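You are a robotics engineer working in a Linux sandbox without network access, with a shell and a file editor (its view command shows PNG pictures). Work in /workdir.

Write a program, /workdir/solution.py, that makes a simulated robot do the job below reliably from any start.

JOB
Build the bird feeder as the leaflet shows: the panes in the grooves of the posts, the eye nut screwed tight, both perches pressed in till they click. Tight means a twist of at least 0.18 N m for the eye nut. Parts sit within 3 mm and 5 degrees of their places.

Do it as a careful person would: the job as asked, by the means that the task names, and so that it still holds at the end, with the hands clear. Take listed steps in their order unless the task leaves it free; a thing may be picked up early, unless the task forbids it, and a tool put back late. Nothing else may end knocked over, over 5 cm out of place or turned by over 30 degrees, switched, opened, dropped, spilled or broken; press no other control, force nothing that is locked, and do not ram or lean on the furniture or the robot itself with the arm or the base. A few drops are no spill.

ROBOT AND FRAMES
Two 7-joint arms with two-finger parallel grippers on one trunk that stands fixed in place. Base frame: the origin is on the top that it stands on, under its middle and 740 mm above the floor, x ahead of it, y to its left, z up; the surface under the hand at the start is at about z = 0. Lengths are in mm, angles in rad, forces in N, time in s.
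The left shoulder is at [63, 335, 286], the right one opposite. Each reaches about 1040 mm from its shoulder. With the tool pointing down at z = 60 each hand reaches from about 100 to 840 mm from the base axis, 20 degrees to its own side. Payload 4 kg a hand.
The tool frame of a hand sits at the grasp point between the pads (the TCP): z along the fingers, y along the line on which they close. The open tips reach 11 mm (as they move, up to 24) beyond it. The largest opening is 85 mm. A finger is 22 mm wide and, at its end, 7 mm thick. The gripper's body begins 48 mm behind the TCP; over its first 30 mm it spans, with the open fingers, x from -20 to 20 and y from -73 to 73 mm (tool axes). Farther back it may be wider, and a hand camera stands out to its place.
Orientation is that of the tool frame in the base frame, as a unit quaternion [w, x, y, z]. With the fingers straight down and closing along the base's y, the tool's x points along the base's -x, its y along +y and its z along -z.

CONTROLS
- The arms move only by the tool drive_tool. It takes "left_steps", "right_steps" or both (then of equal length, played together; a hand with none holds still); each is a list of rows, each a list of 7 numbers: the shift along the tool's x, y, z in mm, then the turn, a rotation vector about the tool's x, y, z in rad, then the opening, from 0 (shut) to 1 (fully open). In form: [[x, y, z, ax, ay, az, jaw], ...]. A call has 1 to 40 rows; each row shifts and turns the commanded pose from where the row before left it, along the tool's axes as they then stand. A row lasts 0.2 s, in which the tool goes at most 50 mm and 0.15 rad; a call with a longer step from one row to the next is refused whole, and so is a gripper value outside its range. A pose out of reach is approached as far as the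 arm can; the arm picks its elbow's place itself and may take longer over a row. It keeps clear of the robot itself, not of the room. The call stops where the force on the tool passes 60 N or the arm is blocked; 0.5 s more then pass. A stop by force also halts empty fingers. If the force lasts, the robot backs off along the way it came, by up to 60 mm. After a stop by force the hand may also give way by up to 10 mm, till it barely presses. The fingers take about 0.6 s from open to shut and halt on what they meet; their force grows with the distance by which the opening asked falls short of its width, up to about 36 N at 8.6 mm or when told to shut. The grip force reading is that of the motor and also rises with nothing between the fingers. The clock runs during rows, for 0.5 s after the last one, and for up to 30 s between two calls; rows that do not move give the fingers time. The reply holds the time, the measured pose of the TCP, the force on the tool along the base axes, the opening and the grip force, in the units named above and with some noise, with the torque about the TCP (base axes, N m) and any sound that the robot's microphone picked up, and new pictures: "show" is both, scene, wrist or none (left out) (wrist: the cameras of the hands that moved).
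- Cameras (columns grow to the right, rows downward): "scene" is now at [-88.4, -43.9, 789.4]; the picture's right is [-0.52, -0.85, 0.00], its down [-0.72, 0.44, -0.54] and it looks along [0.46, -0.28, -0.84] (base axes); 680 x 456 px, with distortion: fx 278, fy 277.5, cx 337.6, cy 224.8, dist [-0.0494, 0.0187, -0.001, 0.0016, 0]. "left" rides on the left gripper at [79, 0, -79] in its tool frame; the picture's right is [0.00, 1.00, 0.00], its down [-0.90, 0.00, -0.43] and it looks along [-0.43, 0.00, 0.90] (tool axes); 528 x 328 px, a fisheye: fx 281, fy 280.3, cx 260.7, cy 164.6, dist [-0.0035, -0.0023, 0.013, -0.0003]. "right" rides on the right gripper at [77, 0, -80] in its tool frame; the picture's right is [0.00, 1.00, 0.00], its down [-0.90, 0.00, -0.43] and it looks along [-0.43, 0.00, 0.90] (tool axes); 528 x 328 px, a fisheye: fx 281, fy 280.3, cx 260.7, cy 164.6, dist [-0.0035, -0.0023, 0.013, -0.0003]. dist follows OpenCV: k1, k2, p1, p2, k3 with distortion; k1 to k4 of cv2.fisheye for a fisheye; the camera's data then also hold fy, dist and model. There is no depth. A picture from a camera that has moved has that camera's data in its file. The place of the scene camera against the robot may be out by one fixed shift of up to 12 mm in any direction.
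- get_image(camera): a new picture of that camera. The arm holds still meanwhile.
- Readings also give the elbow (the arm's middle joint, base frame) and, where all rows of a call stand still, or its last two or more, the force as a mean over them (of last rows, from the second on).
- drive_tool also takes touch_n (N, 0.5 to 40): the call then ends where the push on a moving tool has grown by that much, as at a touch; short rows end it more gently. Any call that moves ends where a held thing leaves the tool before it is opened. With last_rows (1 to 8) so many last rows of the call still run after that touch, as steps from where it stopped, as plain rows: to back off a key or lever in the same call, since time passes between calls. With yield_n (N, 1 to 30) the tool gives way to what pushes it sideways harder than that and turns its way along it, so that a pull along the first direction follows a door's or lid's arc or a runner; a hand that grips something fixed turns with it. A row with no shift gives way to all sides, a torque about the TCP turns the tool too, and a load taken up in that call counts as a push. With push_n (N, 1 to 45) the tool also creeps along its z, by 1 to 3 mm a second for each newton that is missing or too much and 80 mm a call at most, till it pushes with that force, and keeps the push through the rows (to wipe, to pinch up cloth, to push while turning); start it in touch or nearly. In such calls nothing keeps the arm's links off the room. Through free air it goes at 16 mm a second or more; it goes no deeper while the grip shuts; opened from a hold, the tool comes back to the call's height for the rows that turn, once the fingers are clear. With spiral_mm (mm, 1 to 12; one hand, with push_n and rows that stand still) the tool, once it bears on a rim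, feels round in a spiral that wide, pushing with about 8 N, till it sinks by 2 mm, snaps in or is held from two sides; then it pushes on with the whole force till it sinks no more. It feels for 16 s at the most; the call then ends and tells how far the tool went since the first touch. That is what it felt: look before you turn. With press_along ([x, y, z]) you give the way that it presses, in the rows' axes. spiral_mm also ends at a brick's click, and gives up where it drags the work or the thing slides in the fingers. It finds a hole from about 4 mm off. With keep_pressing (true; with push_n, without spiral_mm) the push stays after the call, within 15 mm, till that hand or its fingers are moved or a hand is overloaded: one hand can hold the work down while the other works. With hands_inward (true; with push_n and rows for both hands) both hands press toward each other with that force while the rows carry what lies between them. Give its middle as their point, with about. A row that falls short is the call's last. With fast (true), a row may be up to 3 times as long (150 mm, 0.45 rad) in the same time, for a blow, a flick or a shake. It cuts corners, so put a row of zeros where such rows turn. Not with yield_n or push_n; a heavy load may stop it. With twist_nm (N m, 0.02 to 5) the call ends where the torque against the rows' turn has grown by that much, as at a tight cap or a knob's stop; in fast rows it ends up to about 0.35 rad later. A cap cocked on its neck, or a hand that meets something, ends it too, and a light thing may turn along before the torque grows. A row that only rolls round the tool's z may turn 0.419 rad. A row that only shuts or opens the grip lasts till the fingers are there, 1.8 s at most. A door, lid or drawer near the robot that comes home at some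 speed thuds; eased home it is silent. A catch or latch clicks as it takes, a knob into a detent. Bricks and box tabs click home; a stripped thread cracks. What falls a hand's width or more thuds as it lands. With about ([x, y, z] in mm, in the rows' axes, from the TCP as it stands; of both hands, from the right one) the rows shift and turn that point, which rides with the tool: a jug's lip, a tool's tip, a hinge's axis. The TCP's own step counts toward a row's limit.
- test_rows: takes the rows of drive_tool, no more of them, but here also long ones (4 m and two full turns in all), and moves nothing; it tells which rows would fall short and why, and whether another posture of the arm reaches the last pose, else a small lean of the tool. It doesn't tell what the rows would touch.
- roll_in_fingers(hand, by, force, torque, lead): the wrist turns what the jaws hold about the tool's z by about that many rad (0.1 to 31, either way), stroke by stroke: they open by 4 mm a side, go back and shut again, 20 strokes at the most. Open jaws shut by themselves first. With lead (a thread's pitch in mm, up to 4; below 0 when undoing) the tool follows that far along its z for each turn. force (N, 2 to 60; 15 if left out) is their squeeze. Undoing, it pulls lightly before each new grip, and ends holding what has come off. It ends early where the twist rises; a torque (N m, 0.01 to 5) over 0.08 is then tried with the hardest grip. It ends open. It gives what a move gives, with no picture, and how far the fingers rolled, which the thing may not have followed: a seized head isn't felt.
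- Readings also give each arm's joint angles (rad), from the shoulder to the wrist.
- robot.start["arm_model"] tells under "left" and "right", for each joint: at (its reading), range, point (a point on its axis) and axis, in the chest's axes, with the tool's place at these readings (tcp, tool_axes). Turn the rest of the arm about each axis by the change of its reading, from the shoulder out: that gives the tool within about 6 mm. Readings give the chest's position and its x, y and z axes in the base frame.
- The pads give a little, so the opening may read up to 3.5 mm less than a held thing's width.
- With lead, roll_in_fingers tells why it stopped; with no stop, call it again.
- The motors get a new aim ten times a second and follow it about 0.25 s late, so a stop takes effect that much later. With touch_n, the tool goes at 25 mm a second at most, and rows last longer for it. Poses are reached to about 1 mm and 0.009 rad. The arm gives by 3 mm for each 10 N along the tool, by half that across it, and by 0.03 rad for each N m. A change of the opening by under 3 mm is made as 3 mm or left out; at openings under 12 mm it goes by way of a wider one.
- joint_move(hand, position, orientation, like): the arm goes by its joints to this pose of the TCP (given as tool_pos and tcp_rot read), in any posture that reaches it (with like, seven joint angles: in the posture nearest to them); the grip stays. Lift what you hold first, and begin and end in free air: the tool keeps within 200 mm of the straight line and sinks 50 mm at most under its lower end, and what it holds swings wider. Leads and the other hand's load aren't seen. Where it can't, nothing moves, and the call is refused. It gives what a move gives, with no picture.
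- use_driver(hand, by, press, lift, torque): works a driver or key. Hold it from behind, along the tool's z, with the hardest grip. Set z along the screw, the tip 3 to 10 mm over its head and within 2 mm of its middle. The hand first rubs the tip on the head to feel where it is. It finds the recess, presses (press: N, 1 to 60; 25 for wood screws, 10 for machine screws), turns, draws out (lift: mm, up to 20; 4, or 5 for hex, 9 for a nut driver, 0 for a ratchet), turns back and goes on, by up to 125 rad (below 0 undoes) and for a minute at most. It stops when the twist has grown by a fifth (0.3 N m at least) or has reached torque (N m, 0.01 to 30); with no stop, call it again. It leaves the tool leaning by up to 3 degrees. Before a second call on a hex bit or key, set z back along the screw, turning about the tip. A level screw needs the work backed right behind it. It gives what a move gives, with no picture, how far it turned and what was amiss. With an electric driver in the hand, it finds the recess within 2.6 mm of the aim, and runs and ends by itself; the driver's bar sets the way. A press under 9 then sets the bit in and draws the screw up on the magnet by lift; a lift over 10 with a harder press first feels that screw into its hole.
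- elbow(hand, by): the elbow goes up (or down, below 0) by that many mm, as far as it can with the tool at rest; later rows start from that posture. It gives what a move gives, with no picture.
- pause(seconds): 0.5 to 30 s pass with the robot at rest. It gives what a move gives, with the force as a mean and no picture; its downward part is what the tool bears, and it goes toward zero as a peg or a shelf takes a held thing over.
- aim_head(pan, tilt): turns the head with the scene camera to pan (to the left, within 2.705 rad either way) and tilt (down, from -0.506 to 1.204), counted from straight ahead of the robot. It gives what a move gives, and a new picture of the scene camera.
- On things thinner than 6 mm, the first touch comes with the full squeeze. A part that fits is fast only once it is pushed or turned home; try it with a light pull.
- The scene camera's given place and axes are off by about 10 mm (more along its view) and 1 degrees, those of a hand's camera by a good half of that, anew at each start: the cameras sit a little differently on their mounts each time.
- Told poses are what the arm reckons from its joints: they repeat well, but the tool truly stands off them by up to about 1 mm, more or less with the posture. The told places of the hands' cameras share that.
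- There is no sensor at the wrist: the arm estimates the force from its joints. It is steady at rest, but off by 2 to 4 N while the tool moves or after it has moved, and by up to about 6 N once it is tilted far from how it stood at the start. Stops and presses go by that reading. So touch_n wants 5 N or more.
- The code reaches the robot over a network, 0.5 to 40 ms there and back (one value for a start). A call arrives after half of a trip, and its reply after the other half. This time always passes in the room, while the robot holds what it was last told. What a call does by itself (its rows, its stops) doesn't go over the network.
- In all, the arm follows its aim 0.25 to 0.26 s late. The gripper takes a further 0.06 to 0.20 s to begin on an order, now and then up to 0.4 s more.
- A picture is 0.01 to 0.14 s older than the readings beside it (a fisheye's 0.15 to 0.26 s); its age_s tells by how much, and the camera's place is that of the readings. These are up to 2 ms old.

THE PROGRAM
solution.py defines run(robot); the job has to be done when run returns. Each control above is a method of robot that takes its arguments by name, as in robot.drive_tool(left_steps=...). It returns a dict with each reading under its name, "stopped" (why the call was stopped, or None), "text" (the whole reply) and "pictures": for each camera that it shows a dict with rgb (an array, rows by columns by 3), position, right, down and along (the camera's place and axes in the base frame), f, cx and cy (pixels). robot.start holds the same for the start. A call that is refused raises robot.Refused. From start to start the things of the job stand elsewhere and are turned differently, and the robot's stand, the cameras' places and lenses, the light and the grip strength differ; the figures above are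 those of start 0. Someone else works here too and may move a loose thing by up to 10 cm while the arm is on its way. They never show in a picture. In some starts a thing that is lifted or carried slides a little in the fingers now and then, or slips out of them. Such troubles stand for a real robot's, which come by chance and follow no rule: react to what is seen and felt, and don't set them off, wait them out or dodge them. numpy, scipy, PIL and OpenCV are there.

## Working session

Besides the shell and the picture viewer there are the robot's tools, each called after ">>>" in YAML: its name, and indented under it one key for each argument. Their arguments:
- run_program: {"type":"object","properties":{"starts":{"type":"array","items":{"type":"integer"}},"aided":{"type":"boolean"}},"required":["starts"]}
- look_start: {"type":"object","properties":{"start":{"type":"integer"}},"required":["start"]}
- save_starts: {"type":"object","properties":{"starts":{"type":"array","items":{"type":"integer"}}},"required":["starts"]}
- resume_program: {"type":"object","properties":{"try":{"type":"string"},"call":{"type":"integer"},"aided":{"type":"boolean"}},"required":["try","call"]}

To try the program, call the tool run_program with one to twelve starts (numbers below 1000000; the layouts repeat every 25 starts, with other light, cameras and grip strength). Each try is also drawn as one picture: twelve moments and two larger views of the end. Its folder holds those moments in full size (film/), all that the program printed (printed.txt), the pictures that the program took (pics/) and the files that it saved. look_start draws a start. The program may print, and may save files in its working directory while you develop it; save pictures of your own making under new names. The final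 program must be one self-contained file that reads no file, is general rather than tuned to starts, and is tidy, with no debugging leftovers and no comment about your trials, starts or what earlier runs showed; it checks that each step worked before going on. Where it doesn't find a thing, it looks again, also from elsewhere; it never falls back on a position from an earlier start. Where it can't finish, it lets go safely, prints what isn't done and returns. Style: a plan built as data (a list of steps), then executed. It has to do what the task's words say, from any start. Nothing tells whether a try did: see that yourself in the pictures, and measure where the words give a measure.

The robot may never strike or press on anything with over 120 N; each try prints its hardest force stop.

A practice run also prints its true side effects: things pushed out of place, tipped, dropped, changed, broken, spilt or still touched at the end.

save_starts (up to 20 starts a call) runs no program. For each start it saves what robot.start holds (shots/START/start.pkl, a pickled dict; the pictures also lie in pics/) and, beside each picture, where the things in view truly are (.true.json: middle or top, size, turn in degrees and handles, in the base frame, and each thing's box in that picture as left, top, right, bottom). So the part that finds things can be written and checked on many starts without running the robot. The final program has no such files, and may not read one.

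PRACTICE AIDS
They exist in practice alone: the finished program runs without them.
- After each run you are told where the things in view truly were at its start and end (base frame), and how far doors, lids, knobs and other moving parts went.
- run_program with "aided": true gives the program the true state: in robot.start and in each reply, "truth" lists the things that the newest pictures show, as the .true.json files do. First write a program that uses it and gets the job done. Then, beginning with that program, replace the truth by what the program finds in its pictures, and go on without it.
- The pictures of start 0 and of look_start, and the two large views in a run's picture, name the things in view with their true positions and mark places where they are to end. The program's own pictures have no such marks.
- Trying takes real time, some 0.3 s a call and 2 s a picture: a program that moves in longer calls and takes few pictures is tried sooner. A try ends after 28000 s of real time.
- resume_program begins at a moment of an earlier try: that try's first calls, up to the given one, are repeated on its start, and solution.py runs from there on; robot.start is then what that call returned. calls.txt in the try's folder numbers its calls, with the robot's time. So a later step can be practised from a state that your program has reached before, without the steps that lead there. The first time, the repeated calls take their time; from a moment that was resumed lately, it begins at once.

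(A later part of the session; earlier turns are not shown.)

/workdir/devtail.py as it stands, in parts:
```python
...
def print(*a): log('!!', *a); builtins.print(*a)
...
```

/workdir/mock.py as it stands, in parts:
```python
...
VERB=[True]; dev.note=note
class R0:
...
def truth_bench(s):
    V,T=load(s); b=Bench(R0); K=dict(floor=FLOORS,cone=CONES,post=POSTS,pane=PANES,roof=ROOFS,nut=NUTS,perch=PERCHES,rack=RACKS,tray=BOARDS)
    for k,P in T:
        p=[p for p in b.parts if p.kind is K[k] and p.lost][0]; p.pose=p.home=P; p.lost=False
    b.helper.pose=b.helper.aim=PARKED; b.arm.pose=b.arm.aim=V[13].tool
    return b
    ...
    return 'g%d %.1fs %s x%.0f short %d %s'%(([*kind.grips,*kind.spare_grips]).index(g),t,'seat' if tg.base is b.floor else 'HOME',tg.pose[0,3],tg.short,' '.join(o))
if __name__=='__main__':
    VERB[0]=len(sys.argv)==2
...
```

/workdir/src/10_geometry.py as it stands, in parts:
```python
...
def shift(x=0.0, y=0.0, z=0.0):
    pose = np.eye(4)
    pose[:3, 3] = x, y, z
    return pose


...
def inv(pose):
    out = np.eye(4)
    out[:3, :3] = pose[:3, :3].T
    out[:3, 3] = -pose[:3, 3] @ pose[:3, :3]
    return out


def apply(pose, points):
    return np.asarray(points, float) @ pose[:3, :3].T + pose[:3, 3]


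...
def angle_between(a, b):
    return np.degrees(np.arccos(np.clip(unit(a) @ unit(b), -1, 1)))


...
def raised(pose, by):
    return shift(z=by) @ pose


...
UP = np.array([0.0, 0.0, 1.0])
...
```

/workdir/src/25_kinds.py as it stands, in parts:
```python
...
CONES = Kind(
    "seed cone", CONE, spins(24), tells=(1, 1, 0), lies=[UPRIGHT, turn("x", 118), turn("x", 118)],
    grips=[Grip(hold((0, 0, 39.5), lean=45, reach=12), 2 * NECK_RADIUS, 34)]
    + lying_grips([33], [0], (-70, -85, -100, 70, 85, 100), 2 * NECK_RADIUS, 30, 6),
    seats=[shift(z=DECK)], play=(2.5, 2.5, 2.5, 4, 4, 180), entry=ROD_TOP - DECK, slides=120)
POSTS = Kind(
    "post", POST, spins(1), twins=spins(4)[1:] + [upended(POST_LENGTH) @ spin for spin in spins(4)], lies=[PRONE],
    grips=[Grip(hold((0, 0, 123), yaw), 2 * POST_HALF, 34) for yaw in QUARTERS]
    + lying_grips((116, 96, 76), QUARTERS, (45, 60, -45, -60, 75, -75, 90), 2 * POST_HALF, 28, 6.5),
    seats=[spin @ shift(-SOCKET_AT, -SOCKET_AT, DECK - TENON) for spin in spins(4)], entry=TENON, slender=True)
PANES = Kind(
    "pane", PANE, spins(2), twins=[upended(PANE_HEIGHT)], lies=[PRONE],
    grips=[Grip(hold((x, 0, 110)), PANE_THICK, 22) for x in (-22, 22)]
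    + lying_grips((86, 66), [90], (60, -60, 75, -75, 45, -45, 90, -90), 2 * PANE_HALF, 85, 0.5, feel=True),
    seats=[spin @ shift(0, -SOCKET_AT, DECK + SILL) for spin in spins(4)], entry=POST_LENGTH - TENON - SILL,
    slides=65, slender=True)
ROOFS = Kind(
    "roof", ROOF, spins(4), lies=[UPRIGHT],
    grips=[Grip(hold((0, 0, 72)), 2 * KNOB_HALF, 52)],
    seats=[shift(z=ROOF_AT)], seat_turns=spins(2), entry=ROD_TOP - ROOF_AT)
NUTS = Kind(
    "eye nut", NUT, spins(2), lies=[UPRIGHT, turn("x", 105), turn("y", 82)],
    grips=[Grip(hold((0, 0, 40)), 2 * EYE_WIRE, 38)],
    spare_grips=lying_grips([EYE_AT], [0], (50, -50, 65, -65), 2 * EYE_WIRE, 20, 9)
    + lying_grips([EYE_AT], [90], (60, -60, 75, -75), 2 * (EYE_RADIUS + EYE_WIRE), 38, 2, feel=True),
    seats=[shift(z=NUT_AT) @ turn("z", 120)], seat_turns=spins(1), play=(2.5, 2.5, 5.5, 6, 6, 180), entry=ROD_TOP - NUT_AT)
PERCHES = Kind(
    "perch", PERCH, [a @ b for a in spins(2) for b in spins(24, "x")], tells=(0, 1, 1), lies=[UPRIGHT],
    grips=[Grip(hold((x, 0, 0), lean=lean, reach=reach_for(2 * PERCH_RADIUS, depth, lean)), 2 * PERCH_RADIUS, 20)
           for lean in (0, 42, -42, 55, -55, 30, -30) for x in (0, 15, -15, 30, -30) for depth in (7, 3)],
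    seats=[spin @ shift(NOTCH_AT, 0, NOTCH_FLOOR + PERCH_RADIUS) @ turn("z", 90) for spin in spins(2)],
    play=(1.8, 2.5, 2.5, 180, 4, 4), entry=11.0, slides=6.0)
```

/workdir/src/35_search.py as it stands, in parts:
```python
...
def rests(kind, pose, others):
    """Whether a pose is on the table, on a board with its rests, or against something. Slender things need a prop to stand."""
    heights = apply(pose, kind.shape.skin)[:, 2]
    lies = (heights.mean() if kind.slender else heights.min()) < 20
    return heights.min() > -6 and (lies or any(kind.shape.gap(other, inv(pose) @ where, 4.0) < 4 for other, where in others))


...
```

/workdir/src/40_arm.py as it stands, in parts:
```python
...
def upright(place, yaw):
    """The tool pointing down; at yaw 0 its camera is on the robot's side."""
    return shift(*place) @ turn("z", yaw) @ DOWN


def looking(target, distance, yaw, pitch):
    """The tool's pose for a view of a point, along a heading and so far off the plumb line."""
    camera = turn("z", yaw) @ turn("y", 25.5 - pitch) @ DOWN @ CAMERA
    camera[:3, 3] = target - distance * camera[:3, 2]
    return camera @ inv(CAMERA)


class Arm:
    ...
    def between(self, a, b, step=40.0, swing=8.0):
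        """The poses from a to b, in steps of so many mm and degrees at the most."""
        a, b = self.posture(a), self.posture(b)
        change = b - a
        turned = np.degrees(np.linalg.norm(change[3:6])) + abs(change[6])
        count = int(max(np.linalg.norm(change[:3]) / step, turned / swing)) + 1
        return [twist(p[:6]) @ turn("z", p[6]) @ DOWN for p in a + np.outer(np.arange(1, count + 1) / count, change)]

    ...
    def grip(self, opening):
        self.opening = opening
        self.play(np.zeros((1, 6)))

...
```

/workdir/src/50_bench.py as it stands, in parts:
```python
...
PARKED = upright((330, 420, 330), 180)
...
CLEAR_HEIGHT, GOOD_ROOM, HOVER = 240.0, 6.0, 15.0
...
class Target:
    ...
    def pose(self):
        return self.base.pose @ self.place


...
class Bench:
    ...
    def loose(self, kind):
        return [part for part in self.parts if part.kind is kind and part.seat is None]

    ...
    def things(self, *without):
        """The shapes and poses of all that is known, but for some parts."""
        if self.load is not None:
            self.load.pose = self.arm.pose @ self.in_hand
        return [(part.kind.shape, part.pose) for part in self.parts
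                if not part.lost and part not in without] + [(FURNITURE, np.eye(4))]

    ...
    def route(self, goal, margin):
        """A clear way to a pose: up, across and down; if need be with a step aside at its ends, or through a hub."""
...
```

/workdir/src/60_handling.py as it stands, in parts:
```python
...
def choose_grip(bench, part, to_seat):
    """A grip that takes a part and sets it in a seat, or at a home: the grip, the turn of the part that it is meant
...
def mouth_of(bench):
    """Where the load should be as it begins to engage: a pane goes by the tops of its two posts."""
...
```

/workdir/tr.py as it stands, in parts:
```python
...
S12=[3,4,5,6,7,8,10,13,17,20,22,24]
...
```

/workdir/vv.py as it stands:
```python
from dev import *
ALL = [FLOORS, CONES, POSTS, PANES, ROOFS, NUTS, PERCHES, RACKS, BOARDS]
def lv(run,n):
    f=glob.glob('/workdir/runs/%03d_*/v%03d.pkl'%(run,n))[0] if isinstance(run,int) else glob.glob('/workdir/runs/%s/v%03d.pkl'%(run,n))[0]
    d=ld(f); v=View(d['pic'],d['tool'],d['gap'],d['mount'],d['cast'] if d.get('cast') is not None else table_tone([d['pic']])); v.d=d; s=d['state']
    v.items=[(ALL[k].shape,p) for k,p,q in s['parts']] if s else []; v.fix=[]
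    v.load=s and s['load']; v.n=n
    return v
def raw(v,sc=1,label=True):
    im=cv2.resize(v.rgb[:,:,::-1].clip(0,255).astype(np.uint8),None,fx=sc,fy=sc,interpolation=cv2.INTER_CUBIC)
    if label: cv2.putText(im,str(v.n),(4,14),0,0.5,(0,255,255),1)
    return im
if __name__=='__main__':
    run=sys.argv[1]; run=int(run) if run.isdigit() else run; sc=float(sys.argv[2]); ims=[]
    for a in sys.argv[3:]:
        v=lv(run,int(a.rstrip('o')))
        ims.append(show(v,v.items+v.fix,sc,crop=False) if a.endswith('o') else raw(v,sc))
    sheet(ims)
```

View /workdir/runs/020_start1/film.png

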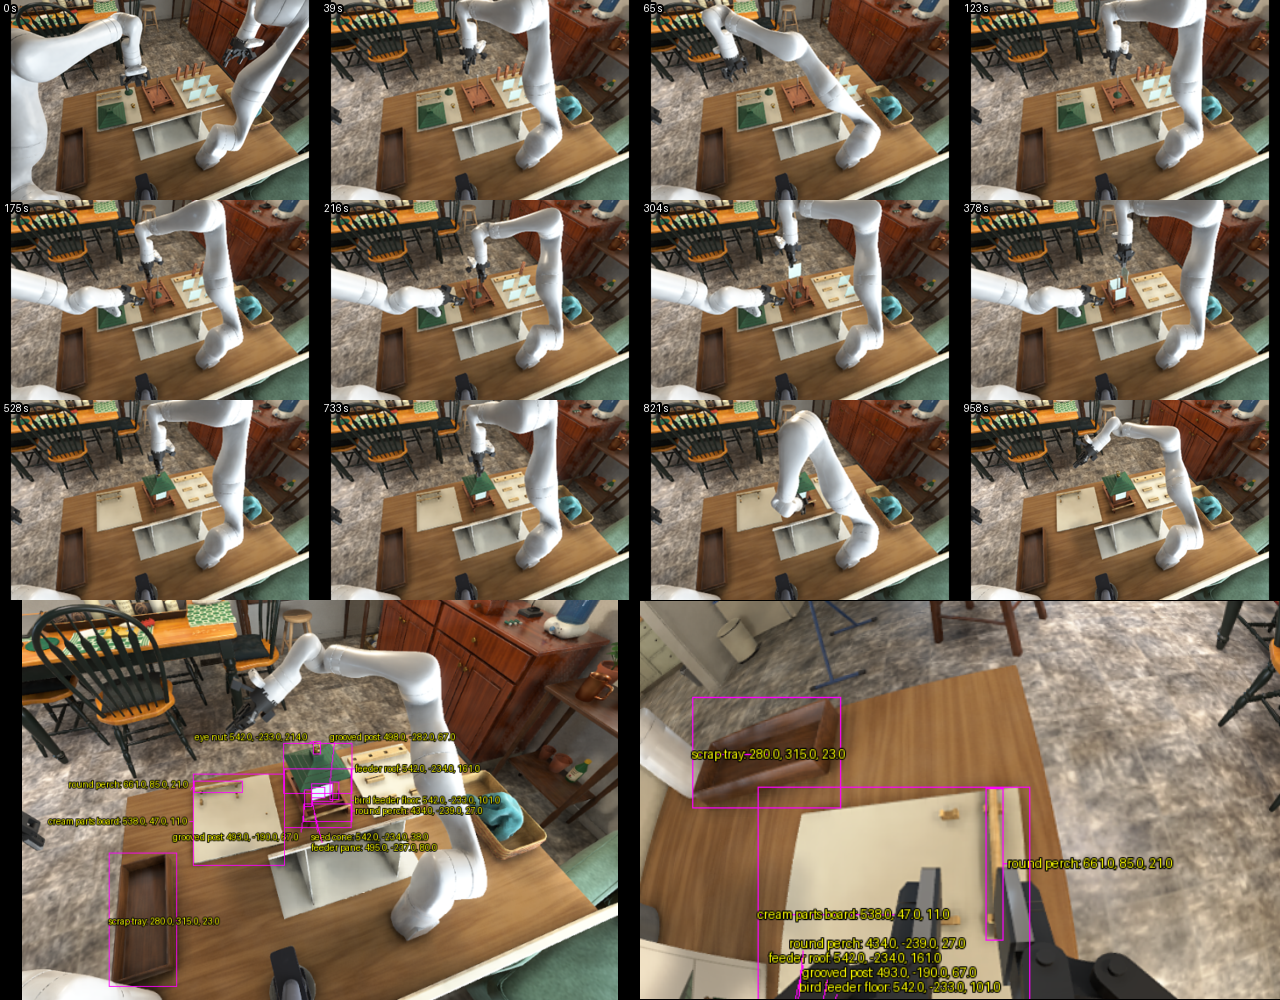

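```bash
cd /workdir
sed -n '/^STEP 9/,$p' runs/020_start4/log.txt | cut -c1-170 | grep -E 'pane|!!|stop|grip|floor' | head -40; ls runs/020_start4/v*.pkl | tail -1
```

```text
STEP 9 slide pane 2 into its grooves after call 162 t 320.9 cpu 29
   grip 3.92 [ 423.61 -456.11  117.69] [-179.9   -0.   -91.2] [ 561.59 -235.82  139.98] [-180.    -0.1  -73.9] 0
   gripped 2.8 [ 0.32 -0.08  0.43]
      [169 t333] stopped in row 6 (right hand): the held thing left the tool; the commanded pose is now the measured one
!! slide pane 2 into its grooves: the part slipped out of the fingers
   seen floor v[55, 56, 57] 0.91 moved [ 0.03  0.13 -0.22] [ 0.   0.  -0.1] -> [ 511.41 -227.56   -0.31] [-0.1  0.  16. ]
   seen pane v[55, 56, 57] 0.35 moved [ -76.27   57.06 -129.35] [-1.2 -0.6 -6.3] -> [ 424.55 -434.15    7.98] [-1.2 -0.2 89.1]
   seen pane v[55, 56, 57] 1.00 moved [   2.39    9.23 -129.21] [ 76.5 -21.4 -42.8] -> [ 464.84 -351.37    7.41] [76.6 10.  52. ]
   seen pane v[58, 59, 60] 1.00 moved [ -0.02   0.81 100.02] [179.2   1.2   0.1] -> [ 543.9  -407.92   31.  ] [ 104.2   -9.2 -127.9]
   grip -inf
   grip 3.92 [ 521.28 -581.86  118.12] [180.   -0.  -91.2] [ 561.67 -235.8   139.71] [180.   -0.1 -74. ] 0
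   gripped 2.8 [-0.01 -0.23 -0.04]
   seen floor v[62] 0.92 moved [-0.15 -0.21  0.07] [-0.1  0.1  0. ] -> [ 511.32 -227.8    -0.24] [-0.1  0.1 16.1]
   held pane v[62, 63] 0.81 moved [ 0.31 -0.12 -0.1 ] [ 0.  -0.3 -0.1] -> [ 555.35 -215.07  147.92] [ -0.1  -0.2 105.9] 17.8 16.6
   seen floor v[64] 0.90 moved [-0.13  0.2   0.04] [ 0.1 -0.   0. ] -> [ 511.14 -227.64   -0.2 ] [-0.   0.1 16.1]
   seen pane v[64, 65] 0.82 moved [-0.01 -0.64  0.66] [0.5 0.  0.2] -> [ 555.98 -214.69   30.41] [  0.6   0.  106.3]
STEP 10 slide pane 3 into its grooves after call 201 t 405.7 cpu 36
   grip -inf
   grip 4.33 [ 421.58 -580.14  117.97] [179.9  -0.  -91.1] [ 460.95 -219.13  139.83] [-179.9    0.   106.1] 0
   gripped 2.8 [-0.68  0.13  0.25]
   seen floor v[67] 0.87 moved [ 0.07 -0.13  0.36] [ 0.1 -0.1 -0.1] -> [ 511.24 -227.75    0.16] [ 0.  -0.1 16. ]
   held pane v[67, 68] 0.90 moved [ 0.21 -0.15  0.03] [-0.1  0.1 -0.2] -> [ 466.88 -240.3   147.59] [  0.1  -0.2 -74.3] 19.7 19.9
   seen floor v[69] 0.91 moved [ 0.04 -0.02 -0.12] [0.  0.  0.1] -> [ 511.28 -227.76    0.05] [ 0.  -0.  16.1]
   seen pane v[69, 70] 0.83 moved [ 0.01 -0.11  0.47] [ 0.1 -0.  -0.4] -> [ 466.98 -240.57   30.5 ] [  0.1   0.  -74.3]
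STEP 11 slide pane 4 into its grooves after call 220 t 442.9 cpu 38
   grip -inf
   grip -inf
!! slide pane 4 into its grooves: no grip fits the pane
   grip -inf
   grip -inf
!! slide pane 4 into its grooves: no grip fits the pane
   grip -inf
   grip -inf
!! slide pane 4 into its grooves: no grip fits the pane
   grip -inf
   grip -inf
!! slide pane 4 into its grooves: no grip fits the pane
   grip -inf
   grip -inf
!! slide pane 4 into its grooves: no grip fits the pane
runs/020_start4/v071.pkl
```

```bash
cd /workdir && python3 vv.py 020_start4 1.5 58 59 60 60o; python3 - <<'E'
from vv import *
v=lv('020_start4',60)
for t in v.d['truth']:
    if 'pane' in str(t) and abs(t.get('middle',[0,0,0])[1]+380)<5: print(t)
E
```

```text
(no output)
```

View /workdir/v/a.png

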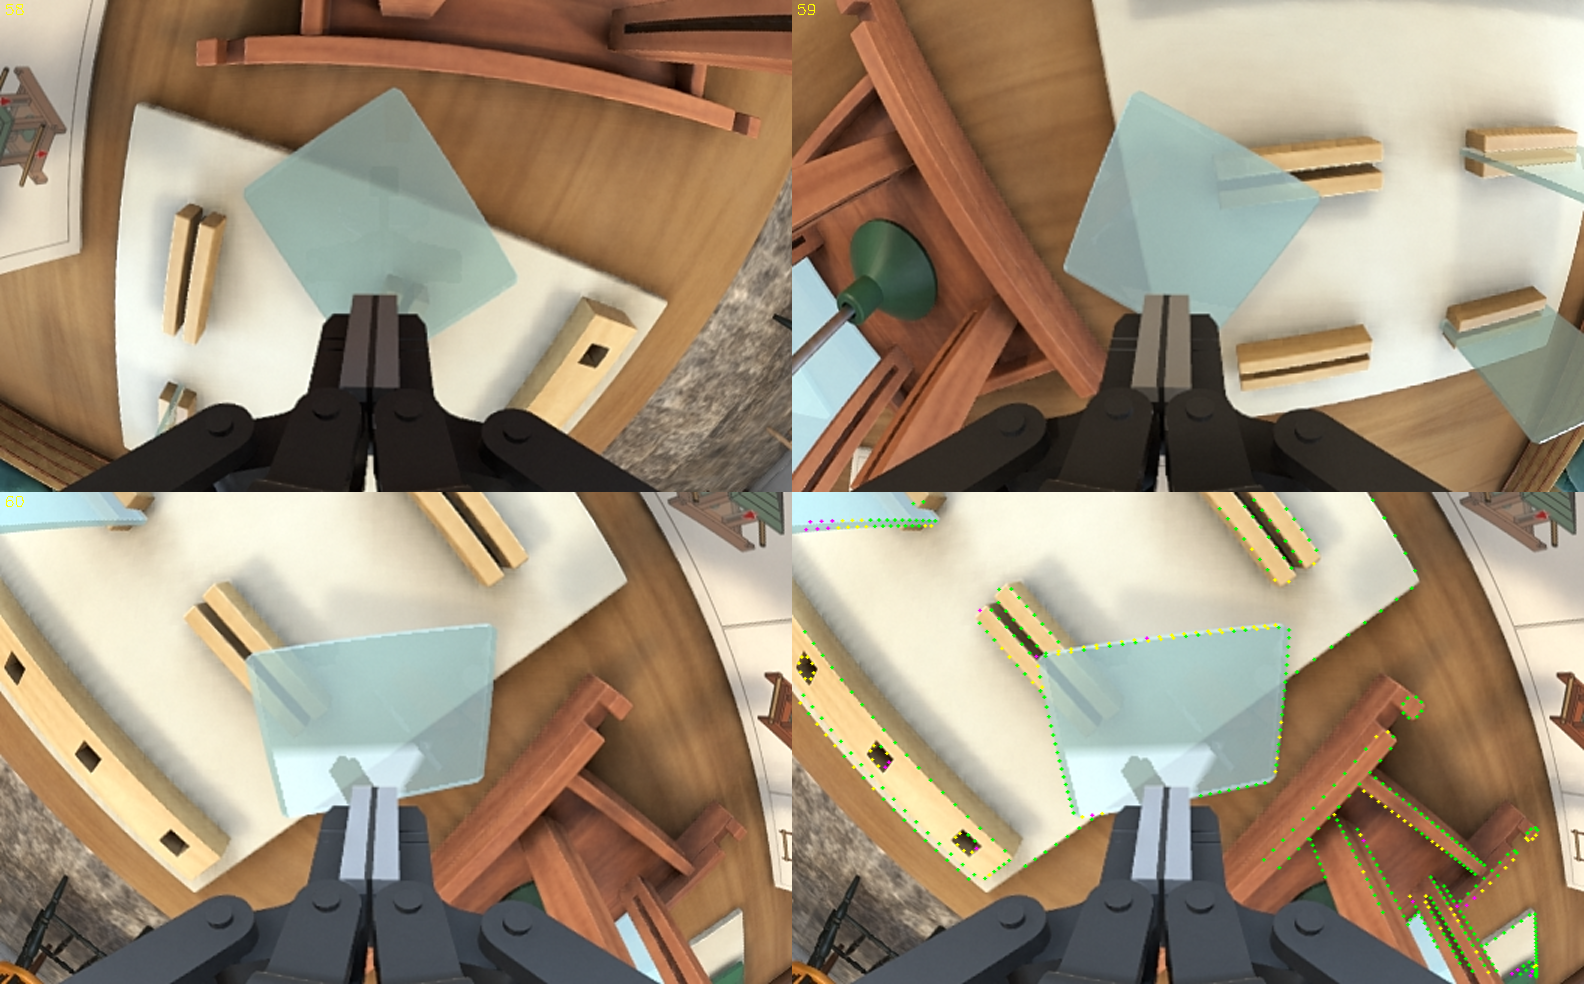

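```bash
cd /workdir
grep -E 'STEP|seen floor|!!' runs/020_start4/log.txt | awk '/STEP/{s=$2} /seen floor/{print s,$3,$4,$(NF-7),$(NF-6),$(NF-5),$(NF-4),$NF}' | head -12; sed -n '1,/^STEP 8/p' runs/020_start4/log.txt | grep -E 'entered|spiral|lowered|STEP' | cut -c1-80; python3 -c "import mujoco" ; python3 -c "import pybullet"; cat devstate.py; cat dev.py | head -30; cat tr.py | head -30
```

```text
3 v[15] 0.95 [ 504.67 -217.77 -0.03] 15.2]
3 v[16] 0.98 [ 509.75 -221.65 -0. 15.2]
4 v[18] 0.95 -> [ 509.79 -221.1 15.2]
4 v[20] 0.95 -> [ 510.11 -221.24 15.1]
5 v[23] 0.95 -> [ 510.09 -221.26 15.2]
5 v[25] 0.93 -> [ 510.24 -221.49 15.2]
5 v[27] 0.94 -> [ 510.26 -222.77 15.5]
5 v[29] 0.93 -> [ 510.13 -224.6 15.6]
5 v[31] 0.93 -> [ 509.98 -224.83 15.6]
5 v[33] 0.96 -> [ 510.18 -224.92 15.6]
5 v[35] 0.93 -> [ 510.96 -227.98 15.9]
6 v[38] 0.95 -> [ 511. -227.52 15.9]
STEP 0 move the left hand aside after call 0 t 0 cpu 1
STEP 1 find the floor after call 1 t 5.8 cpu 1
STEP 2 find the other parts after call 17 t 36.9 cpu 3
STEP 3 set the seed cone over the rod after call 31 t 70.8 cpu 16
   entered False 175.27 [-0.2 -1.3  0.9]
   lowered 0.47 [-0.3 -0.6  1.3]
STEP 4 set post 1 in its socket after call 51 t 136.1 cpu 17
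   entered False 8.75 [-0.3 -0.6  0. ]
   lowered 0.35 [ 0.5 -1.   1. ]
STEP 5 set post 2 in its socket after call 70 t 173.4 cpu 19
   entered True 15.37 [-0.5  0.3 -0.5]
   spiral 0.37 [-0.53  3.37  0.37]
   lowered 0.37 [-1.7 -1.1 -0.9]
STEP 6 set post 3 in its socket after call 107 t 225.4 cpu 22
   entered False 9.17 [ 0.2 -1.1  0. ]
   lowered -0.13 [-0.5 -1.3 -0.2]
STEP 7 set post 4 in its socket after call 124 t 254.6 cpu 24
   entered False 8.8 [0.  0.  0.6]
   lowered 0.3 [-0.3 -1.4  1. ]
STEP 8 slide pane 1 into its grooves after call 141 t 282.6 cpu 26
ALL = [FLOORS, CONES, POSTS, PANES, ROOFS, NUTS, PERCHES, RACKS, BOARDS]
def state(b):
    b.things(); ix = lambda p: None if p is None else b.parts.index(p); cp = lambda x: None if x is None else x.copy(); t = b.target
    return dict(parts=[(ALL.index(p.kind), p.pose.copy(), cp(p.seat)) for p in b.parts if not p.lost], all=[(p.pose.copy(), p.lost, cp(p.seat), cp(p.home)) for p in b.parts],
                load=ix(b.load), in_hand=b.in_hand, unchecked=ix(b.unchecked), watching=b.watching, grip=b.grip and (b.grip.pose, b.grip.width, b.grip.opening, b.grip.feel), target=t and (ix(t.base), t.place, t.entry, t.short),
                arms=[(a.mount.copy(), a.cast, a.opening, a.aim, a.landings, a.pose, a.gap) for a in (b.arm, b.helper)], fast=[p.fast for p in b.parts], heard=b.arm.heard, calls=DEV['calls'], n=DEV['n'], step=DEV['step'])
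def restore(b, s):
    for p, q in zip(b.parts, s['all']): p.pose, p.lost, p.seat, p.home = q
    at = lambda i: None if i is None else b.parts[i]
    for p, f in zip(b.parts, s.get('fast', ())): p.fast = f
    b.arm.heard = s.get('heard', '')
    b.load, b.in_hand, b.unchecked, b.watching = at(s['load']), s['in_hand'], at(s['unchecked']), s['watching']
    b.grip = s['grip'] and Grip(*s['grip']); b.target = s['target'] and Target(at(s['target'][0]), *s['target'][1:])
    for a, q in zip((b.arm, b.helper), s['arms']):
        a.mount[:], a.cast, a.opening, a.aim, a.landings, a.pose, a.gap = q
        if a.cast is not None: a.first_pictures = [None] * 3
import glob,pickle,os,sys,time
_src=''.join(open(f).read() for f in sorted(glob.glob('/workdir/src/[1-8]*.py')))
exec(compile(_src,'SRC','exec'))
np.set_printoptions(precision=2,suppress=True,linewidth=170)
def ld(f): return pickle.load(open(f,'rb'))
def oldview(f,mount):
    d=ld(f); T=shift(*d['p']); T[:3,:3]=d['R']; return View(d['pic'],T,d['gap'],mount)
def show(view,items,sc=3,crop=True,reach=1.5,pad=12):
    im=cv2.resize(view.rgb[:,:,::-1].clip(0,255).astype(np.uint8),None,fx=sc,fy=sc,interpolation=cv2.INTER_CUBIC); al=[]
    for i,(sh,po) in enumerate(items):
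        P,px,n,l=view.outline(sh,po,items[:i]+items[i+1:])
        if not len(px): continue
        off,cl=view.edges(px,n,reach); al.append(px)
        for p,o,c in zip(px,off,cl):
            cv2.circle(im,tuple(int(round(a*16)) for a in (p+.5)*sc-.5),20,(0,255,0) if abs(o)<.5 and c>.15 else (0,255,255) if abs(o)<1.2 and c>.15 else (255,0,255),-1,cv2.LINE_AA,4)
    if crop and al:
        a=np.vstack(al); lo=((a.min(0)-pad).clip(0)*sc).astype(int); hi=((a.max(0)+pad)*sc).astype(int); im=im[lo[1]:hi[1],lo[0]:hi[0]]
    return im
def sheet(ims,out='/workdir/v/a.png',W=1600):
    rows=[];cur=[]
    for im in ims:
        if cur and sum(i.shape[1] for i in cur)+im.shape[1]>W: rows.append(cur);cur=[]
        cur.append(im[:,:W])
    rows.append(cur)
    R=[]
    for r in rows:
        h=max(i.shape[0] for i in r); x=np.hstack([np.pad(i,((0,h-i.shape[0]),(0,0),(0,0))) for i in r]); R.append(x)
    w=max(x.shape[1] for x in R)
    cv2.imwrite(out,np.vstack([np.pad(x,((0,0),(0,w-x.shape[1]),(0,0))) for x in R]))
def ps(T): return '%s rpy %s'%(T[:3,3].round(2),Rotation.from_matrix(T[:3,:3]).as_euler('xyz',degrees=True).round(2))
from vv import *
KINDS = {"bird feeder floor": 'floor', "seed cone": 'cone', "grooved post": 'post', "feeder pane": 'pane', "feeder roof": 'roof', "eye nut": 'nut', "round perch": 'perch', "cream parts board":'board'}
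SH=dict(floor=FLOOR,cone=CONE,post=POST,pane=PANE,roof=ROOF,nut=NUT,perch=PERCH,rack=RACK,tray=BOARD)
def tposes(views):
    T={}
    for v in views:
        for t in v.d['truth'] or []:
            if t['name'] in KINDS: T[(t['name'],tuple(np.round(np.array(t['centre'])/8)))]=t
    out=[]
    for t in T.values():
        k=KINDS[t['name']]; x,y,z=t['centre']
        if k=='board': k='rack' if y<-200 else 'tray'
        if k in('floor','rack','tray'): P=shift(x,y,0)@turn('z',t['yaw']-90)
        elif k=='perch': P=shift(x,y,z)@turn('z',t['yaw'])
        elif k=='pane': P=shift(x,y,z)@turn('z',t['yaw'])@turn('x',t['tilt'])@shift(z=-50)
        else: P=shift(x,y,t['foot_top_z'][0]-(0.5 if k=='post' else 0))@turn('z',t['yaw'])
        if not any(k==a and np.linalg.norm(P[:3,3]-b[:3,3])<5 for a,b in out): out.append((k,P))
    return out
S12=[3,4,5,6,7,8,10,13,17,20,22,24]
def load(s,cal=True):
    V=[lv('012_start%d'%s,n) for n in range(16)]
    m=np.zeros(6); ml=np.zeros(6)
    if cal: m[:]=ld('/workdir/mounts12.pkl')[s]
    c=table_tone([v.d['pic'] for v in V[:3]])
    for v in V[:14]: v.tones=tones_of(cv2.GaussianBlur(v.rgb,(0,0),0.9))-c
    for v in V: v.mount=m if v.d['side']=='right' else ml
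    return V,tposes(V)Traceback (most recent call last):
  File "<string>", line 1, in <module>
    import pybullet
ModuleNotFoundError: No module named 'pybullet'
```

```bash
cd /workdir && python3 -c "import mujoco; print(mujoco.__version__)"; sed -n '/^STEP 3/,/^STEP 4/p;/^STEP 5/,/^STEP 6/p' runs/020_start4/log.txt | cut -c1-165; python3 vv.py 020_start4 1 15o 16o 23o 24o 27o 28o
```

```text
3.10.0
STEP 3 set the seed cone over the rod after call 31 t 70.8 cpu 16
   grip 4.95 [630.   -18.96  55.91] [ 179.9   44.9 -120.4] [ 498.84 -211.89   66.  ] [180.   45.  135.2] 0
   seen seed cone v[14] 0.93 moved [0.39 0.08 0.12] [ 0.   0.2 -0. ] -> [634.33 -11.34   8.03] [ 0.1  0.3 59.6]
   gripped 16.8 [-0.12  0.1   0.06]
   seen floor v[15] 0.95 moved [-0.19  0.18 -0.04] [ 0.  0. -0.] -> [ 504.67 -217.77   -0.03] [ 0.  -0.  15.2]
   held seed cone v[15] 0.88 moved [-0.47 -0.19  0.64] [-0.1 -0.6  0. ] -> [ 505.25 -217.06  216.49] [  0.   -1.1 -44.8] 11.3 11.6
   entered False 175.27 [-0.2 -1.3  0.9]
   lowered 0.47 [-0.3 -0.6  1.3]
   seen floor v[16] 0.98 moved [ 3.89 -5.08  0.03] [-0.  0. -0.] -> [ 509.75 -221.65   -0.  ] [-0.   0.  15.2]
   seen seed cone v[16] 0.94 moved [0.21 0.16 0.  ] [ 0.1 -0.1  0. ] -> [ 510.02 -221.68   18.  ] [  0.1  -0.1 -44.8]
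   inspected 0.94 [ 0.21  0.16  0.    0.11 -0.13  0.  ]
STEP 4 set post 1 in its socket after call 51 t 136.1 cpu 17
STEP 5 set post 2 in its socket after call 70 t 173.4 cpu 19
   grip 5.48 [ 628.81 -467.84  133.22] [-180.    -0.1  -91.5] [ 542.58 -164.67  124.79] [180.   -0.1 -74.9] 0.0
   seen post v[22] 0.99 moved [ 0.25 -0.94 -0.37] [-0.1 -0.1  0.5] -> [ 628.65 -467.      9.85] [ -0.   -0.1 179. ]
   gripped 18.0 [ 0.05 -0.17 -0.35]
   seen floor v[23] 0.95 moved [-0.03 -0.01  0.21] [-0.   0.   0.1] -> [ 510.09 -221.26    0.08] [-0.1  0.  15.2]
   side 24 0.91 [-0.    0.04 -0.15]
   held post v[23, 24] 0.76 moved [-0.99 23.82  1.35] [12.9  0.4 -0.2] -> [ 550.83 -186.94   37.74] [  13.     0.6 -164.9] -11.0 12.3
   seen floor v[25] 0.93 moved [ 0.08 -0.26 -0.13] [ 0. -0.  0.] -> [ 510.24 -221.49   -0.05] [-0.1  0.  15.2]
   side 26 0.92 [-0.07  0.16  0.1 ]
   held post v[25, 26] 0.73 moved [-0.05 22.5   4.5 ] [12.4  0.2 -0.1] -> [ 550.92 -187.14   39.44] [  12.9    0.6 -165. ] -14.0 11.6
   seen floor v[27] 0.94 moved [-0.32 -1.24 -0.23] [0.  0.  0.3] -> [ 510.26 -222.77   -0.27] [-0.1  0.  15.5]
   side 28 0.9 [-0.19 -0.14  0.09]
   held post v[27, 28] 0.70 moved [-0.55  0.46 -1.02] [ 0.2  0.2 -0.1] -> [ 541.87 -165.88   29.73] [   0.6    0.1 -164.8] 10.3 10.6
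   seen floor v[29] 0.93 moved [-0.61 -1.73  0.1 ] [ 0.  -0.   0.1] -> [ 510.13 -224.6    -0.17] [-0.   0.  15.6]
   side 30 0.87 [0.08 0.07 0.06]
   held post v[29, 30] 0.80 moved [-0.42 -0.3  -9.9 ] [-0.7  0.1 -0. ] -> [ 541.38 -166.18   21.61] [  -0.7   -0.2 -164.9] 9.8 12.4
   seen floor v[31] 0.93 moved [-0.21 -0.18  0.03] [-0.  -0.   0.1] -> [ 509.98 -224.83   -0.14] [-0.1  0.  15.6]
   side 32 0.88 [ 0.1  -0.1  -0.14]
   held post v[31, 32] 0.89 moved [ 0.59  2.07 -9.84] [ 1.5 -0.1 -0.1] -> [ 541.06 -169.9    21.62] [   1.1   -0.2 -164.4] 11.0 29.0
   seen floor v[33] 0.96 moved [ 0.17 -0.14  0.05] [-0. -0. -0.] -> [ 510.18 -224.92   -0.09] [-0.1  0.  15.6]
   side 34 0.89 [-0.16  0.17 -0.01]
   held post v[33, 34] 0.90 moved [-0.18  0.33 -0.38] [ 0.2 -0.  -0.1] -> [ 541.96 -169.29   32.14] [   0.4   -0.1 -164.4] 31.5 31.0
   entered True 15.37 [-0.5  0.3 -0.5]
      [101 t218] stopped in row 3 (right hand): it sank and bears again, or is held from two sides; the commanded pose is now the measured one
   spiral 0.37 [-0.53  3.37  0.37]
   lowered 0.37 [-1.7 -1.1 -0.9]
   seen floor v[35] 0.93 moved [-0.07 -3.16 -0.3 ] [0.1 0.1 0.2] -> [ 510.96 -227.98   -0.39] [-0.   0.1 15.9]
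   side 36 0.92 [0.18 0.21 0.5 ]
   seen post v[35, 36] 0.93 moved [-0.22 -0.13  0.42] [-0.2  0.1 -1.1] -> [ 542.83 -170.98    1.94] [  -0.1    0.  -165.2]
   inspected 0.93 [-0.22 -0.13  0.42 -0.16  0.12 -1.09]
   leans [[0.3, 0.2], [-0.0, -0.2]]
STEP 6 set post 3 in its socket after call 107 t 225.4 cpu 22
```

View /workdir/v/a.png

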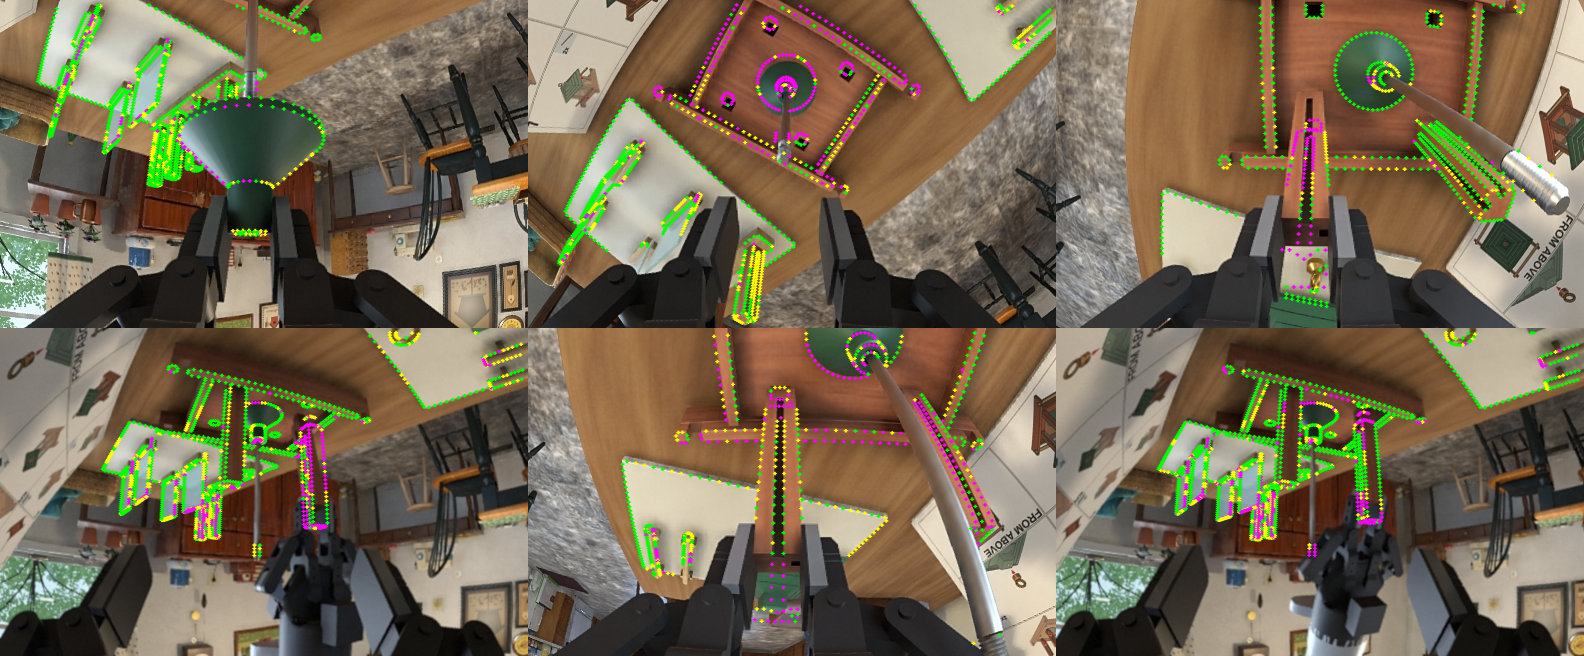

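```bash
cd /workdir && grep -H -B3 "left the tool" runs/0{09,10,11,13,14,15,18,19,20}_*/{log,printed}.txt 2>/dev/null | cut -c1-170 | tail -24; cat > dropsim.py <<'E'
# my own parts, dropped in MuJoCo along the planned carry; saves landing poses
from mock import *
import mujoco
from scipy.spatial import HalfspaceIntersection
VERB[0]=False
def verts(sh):
    out=[]
    for pl,(m,r) in zip(sh.solids,sh.balls):
        from scipy.optimize import linprog
        x=linprog([0,0,0,-1],A_ub=np.c_[pl[:,:3],np.ones(len(pl))],b_ub=-pl[:,3],bounds=[(None,None)]*4).x[:3]
        out.append(np.unique(HalfspaceIntersection(pl,x).intersections.round(3),axis=0))
    return out
VC={}
def drop(things,shape,pose,vel,rng):
    assets=[];body=[]
    def geoms(sh):
        if id(sh) not in VC: VC[id(sh)]=verts(sh)
        g=''
        for v in VC[id(sh)]:
            assets.append('<mesh name="m%d" vertex="%s"/>'%(len(assets),' '.join('%.5f'%x for x in v.ravel()/1000))); g+='<geom type="mesh" mesh="m%d"/>'%(len(assets)-1)
        return g
    def at(P): x,y,z,w=Rotation.from_matrix(P[:3,:3]).as_quat(); return 'pos="%f %f %f" quat="%f %f %f %f"'%(*P[:3,3]/1000,w,x,y,z)
    for sh,P in things: body.append('<body %s>%s</body>'%(at(P),geoms(sh)))
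    body.append('<body %s><freejoint/>%s</body>'%(at(pose),geoms(shape)))
    m=mujoco.MjModel.from_xml_string('<mujoco><option timestep="0.001" cone="elliptic"/><default><geom friction="0.55 0.003 0.0003" condim="6" density="650" solref="0.005 1"/></default><asset>%s</asset><worldbody><geom type="box" size=".5 .7 .02" pos=".23 -.2 -.02"/>%s</worldbody></mujoco>'%(''.join(assets),''.join(body)))
    d=mujoco.MjData(m); d.qvel[:3]=vel/1000; d.qvel[3:]=rng.normal(size=3)*1.5
    mujoco.mj_step(m,d,3000)
    P=shift(*d.qpos[:3]*1000); P[:3,:3]=Rotation.from_quat(d.qpos[[4,5,6,3]]).as_matrix(); return P
def cases(s):
    rng=np.random.default_rng(s); b=truth_bench(s); out=[]
    for kind in [CONES]+[POSTS]*4+[PANES]*4+[ROOFS,NUTS,PERCHES,PERCHES]:
        b.helper.pose=looking(b.floor.pose[:3,3]+(0,0,120),330,-52,74) if kind.slender else PARKED
        parts=sorted(b.loose(kind),key=lambda p:np.linalg.norm(p.middle-b.floor.middle))
        part,c=next(((p,c) for p in parts for c in [choose_grip(b,p,True)] if c),(None,None))
        if c is None: continue
        g,P,tg=c; part.pose=P; b.load,b.grip,b.in_hand,b.target=part,g,inv(g.pose),tg; b.arm.gap=g.width; b.arm.pose=b.arm.aim=raised(P@g.pose,30)
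        r=b.route(raised(mouth_of(b),HOVER)@g.pose,14.0)
        if r:
            path=[b.arm.aim]
            for goal in r: path+=b.arm.between(path[-1],goal,30.)
            for _ in range(3):
                i=rng.integers(1,len(path)); L=drop(b.things(part),kind.shape,path[i]@b.in_hand,(path[i]-path[i-1])[:3,3]*5*rng.random(),rng)
                out.append(dict(s=s,part=b.parts.index(part),pose=L,tool=path[i],all=[(p.pose.copy(),p.seat,p.home) for p in b.parts]))
        b.load=None; part.pose=tg.pose; part.seat=tg.place; b.arm.pose=b.arm.aim=upright((500,-220,300),180)
    return out
if __name__=='__main__':
    from multiprocessing import Pool
    C=sum(Pool(2).map(cases,S12),[]); pickle.dump(C,open('drops.pkl','wb'))
    b=Bench(R0)
    for kind in (CONES,POSTS,PANES,ROOFS,NUTS,PERCHES):
        L=[c for c in C if b.parts[c['part']].kind is kind]; mid=(kind.shape.low+kind.shape.high)/2
        z=np.array([apply(c['pose'],mid)[2] for c in L]); tilt=np.array([angle_between(c['pose'][:3,0 if kind is PERCHES else 2],UP) for c in L])
        print(kind.name,len(L),'off table',(z<-20).sum(),'z',np.histogram(z,[-20,14,22,35,50,80,120,300])[0],'tilt',np.histogram(tilt,[0,10,30,60,80,100,130,181])[0])
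E
time OMP_NUM_THREADS=1 python3 dropsim.py
```

```text
runs/010_start1/printed.txt-   fit post v[32] share 0.98 moved [-0.23 -0.24  0.39] [ 0.25 -0.15 -0.05] -> [ 635.34 -614.59    9.51] [ 0.4  0.3 90.2]
runs/010_start1/printed.txt-   fit post v[33] share 0.88 moved [ 0.69 -0.14  0.65] [-0.03  0.03 -0.34] -> [ 635.48 -613.5    44.75] [ 0.4  0.3 89.9]
runs/010_start1/printed.txt:      [106 t184] heard: thud | stopped in row 12 (right hand): the held thing left the tool; the commanded pose is now the measured one
runs/010_start1/printed.txt:TROUBLE the hand did not get where it was sent: stopped in row 12 (right hand): the held thing left the tool; the commanded pose is now the me
--
runs/014_start4/log.txt-   grip 3.74 [ 428.63 -456.19  115.74] [177.2  -0.3 -91.1] [ 544.78 -185.07  140.03] [180.    0.1 105.2] 0
runs/014_start4/log.txt-   seen pane v[42] 0.96 moved [ 0.81 -1.08  0.25] [-0.5 -0.4 -0.2] -> [ 424.83 -433.85    5.95] [ 2.3 -0.1 88.7]
runs/014_start4/log.txt-   gripped 2.8 [ 0.12 -0.56  0.11]
runs/014_start4/log.txt:      [140 t285] stopped in row 5 (right hand): the held thing left the tool; the commanded pose is now the measured one
--
runs/015_start8/log.txt-   grip 6.0 [497.03 -38.56  48.18] [-179.9    0.1   85.4] [ 510.35 -252.71  235.1 ] [180.    0.   -4.4] 0.0
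runs/015_start8/log.txt-   seen eye nut v[64] 0.83 moved [ 0.07 -0.22  0.1 ] [-0.  -0.3 -1.3] -> [496.76 -38.66   8.29] [ -0.1  -0.3 -95.9]
runs/015_start8/log.txt-   gripped 5.4 [ 0.55  0.09 -0.32]
runs/015_start8/log.txt:      [228 t446] stopped in row 5 (right hand): the held thing left the tool; the commanded pose is now the measured one
--
runs/020_start1/log.txt-   grip 6.0 [501.81 -52.08  48.63] [179.9   0.1  87.5] [ 540.92 -230.83  236.85] [179.9  -0.1 -55.5] 0.0
runs/020_start1/log.txt-   seen eye nut v[65] 0.84 moved [-0.28  0.05  0.03] [ 0.4 -0.  -0.2] -> [501.92 -51.85   8.66] [  0.5  -0.1 -92.7]
runs/020_start1/log.txt-   gripped 5.5 [-0.02  0.33 -0.34]
runs/020_start1/log.txt:      [225 t443] stopped in row 5 (right hand): the held thing left the tool; the commanded pose is now the measured one
--
runs/020_start4/log.txt-   grip 3.92 [ 423.61 -456.11  117.69] [-179.9   -0.   -91.2] [ 561.59 -235.82  139.98] [-180.    -0.1  -73.9] 0
runs/020_start4/log.txt-   seen board with the rack v[54] 0.96 moved [ 0.05 -0.34  0.25] [0.  0.1 0.1] -> [ 522.93 -498.14    0.08] [-0.   0.  -1.2]
runs/020_start4/log.txt-   gripped 2.8 [ 0.32 -0.08  0.43]
runs/020_start4/log.txt:      [169 t333] stopped in row 6 (right hand): the held thing left the tool; the commanded pose is now the measured one
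seed cone 36 off table 0 z [ 0 12  9 12  1  0  2] tilt [15  3  0  1  0 14  3]
post 144 off table 0 z [24 26 66 21  7  0  0] tilt [ 0  1  6 11 83 43  0]
pane 144 off table 2 z [14 30 47  8 24  1 18] tilt [ 2 17 22 23 61 18  1]
roof 36 off table 0 z [ 0  0  0 11 10 10  5] tilt [ 7  8 10  2  0  0  9]
eye nut 36 off table 0 z [19 13  1  0  0  0  3] tilt [ 8  0  1  2  9 16  0]
perch 72 off table 0 z [49  4 14  5  0  0  0] tilt [ 0  0  0  9 58  5  0]
real	1m35.908s
user	3m8.296s
sys	0m0.805s
```

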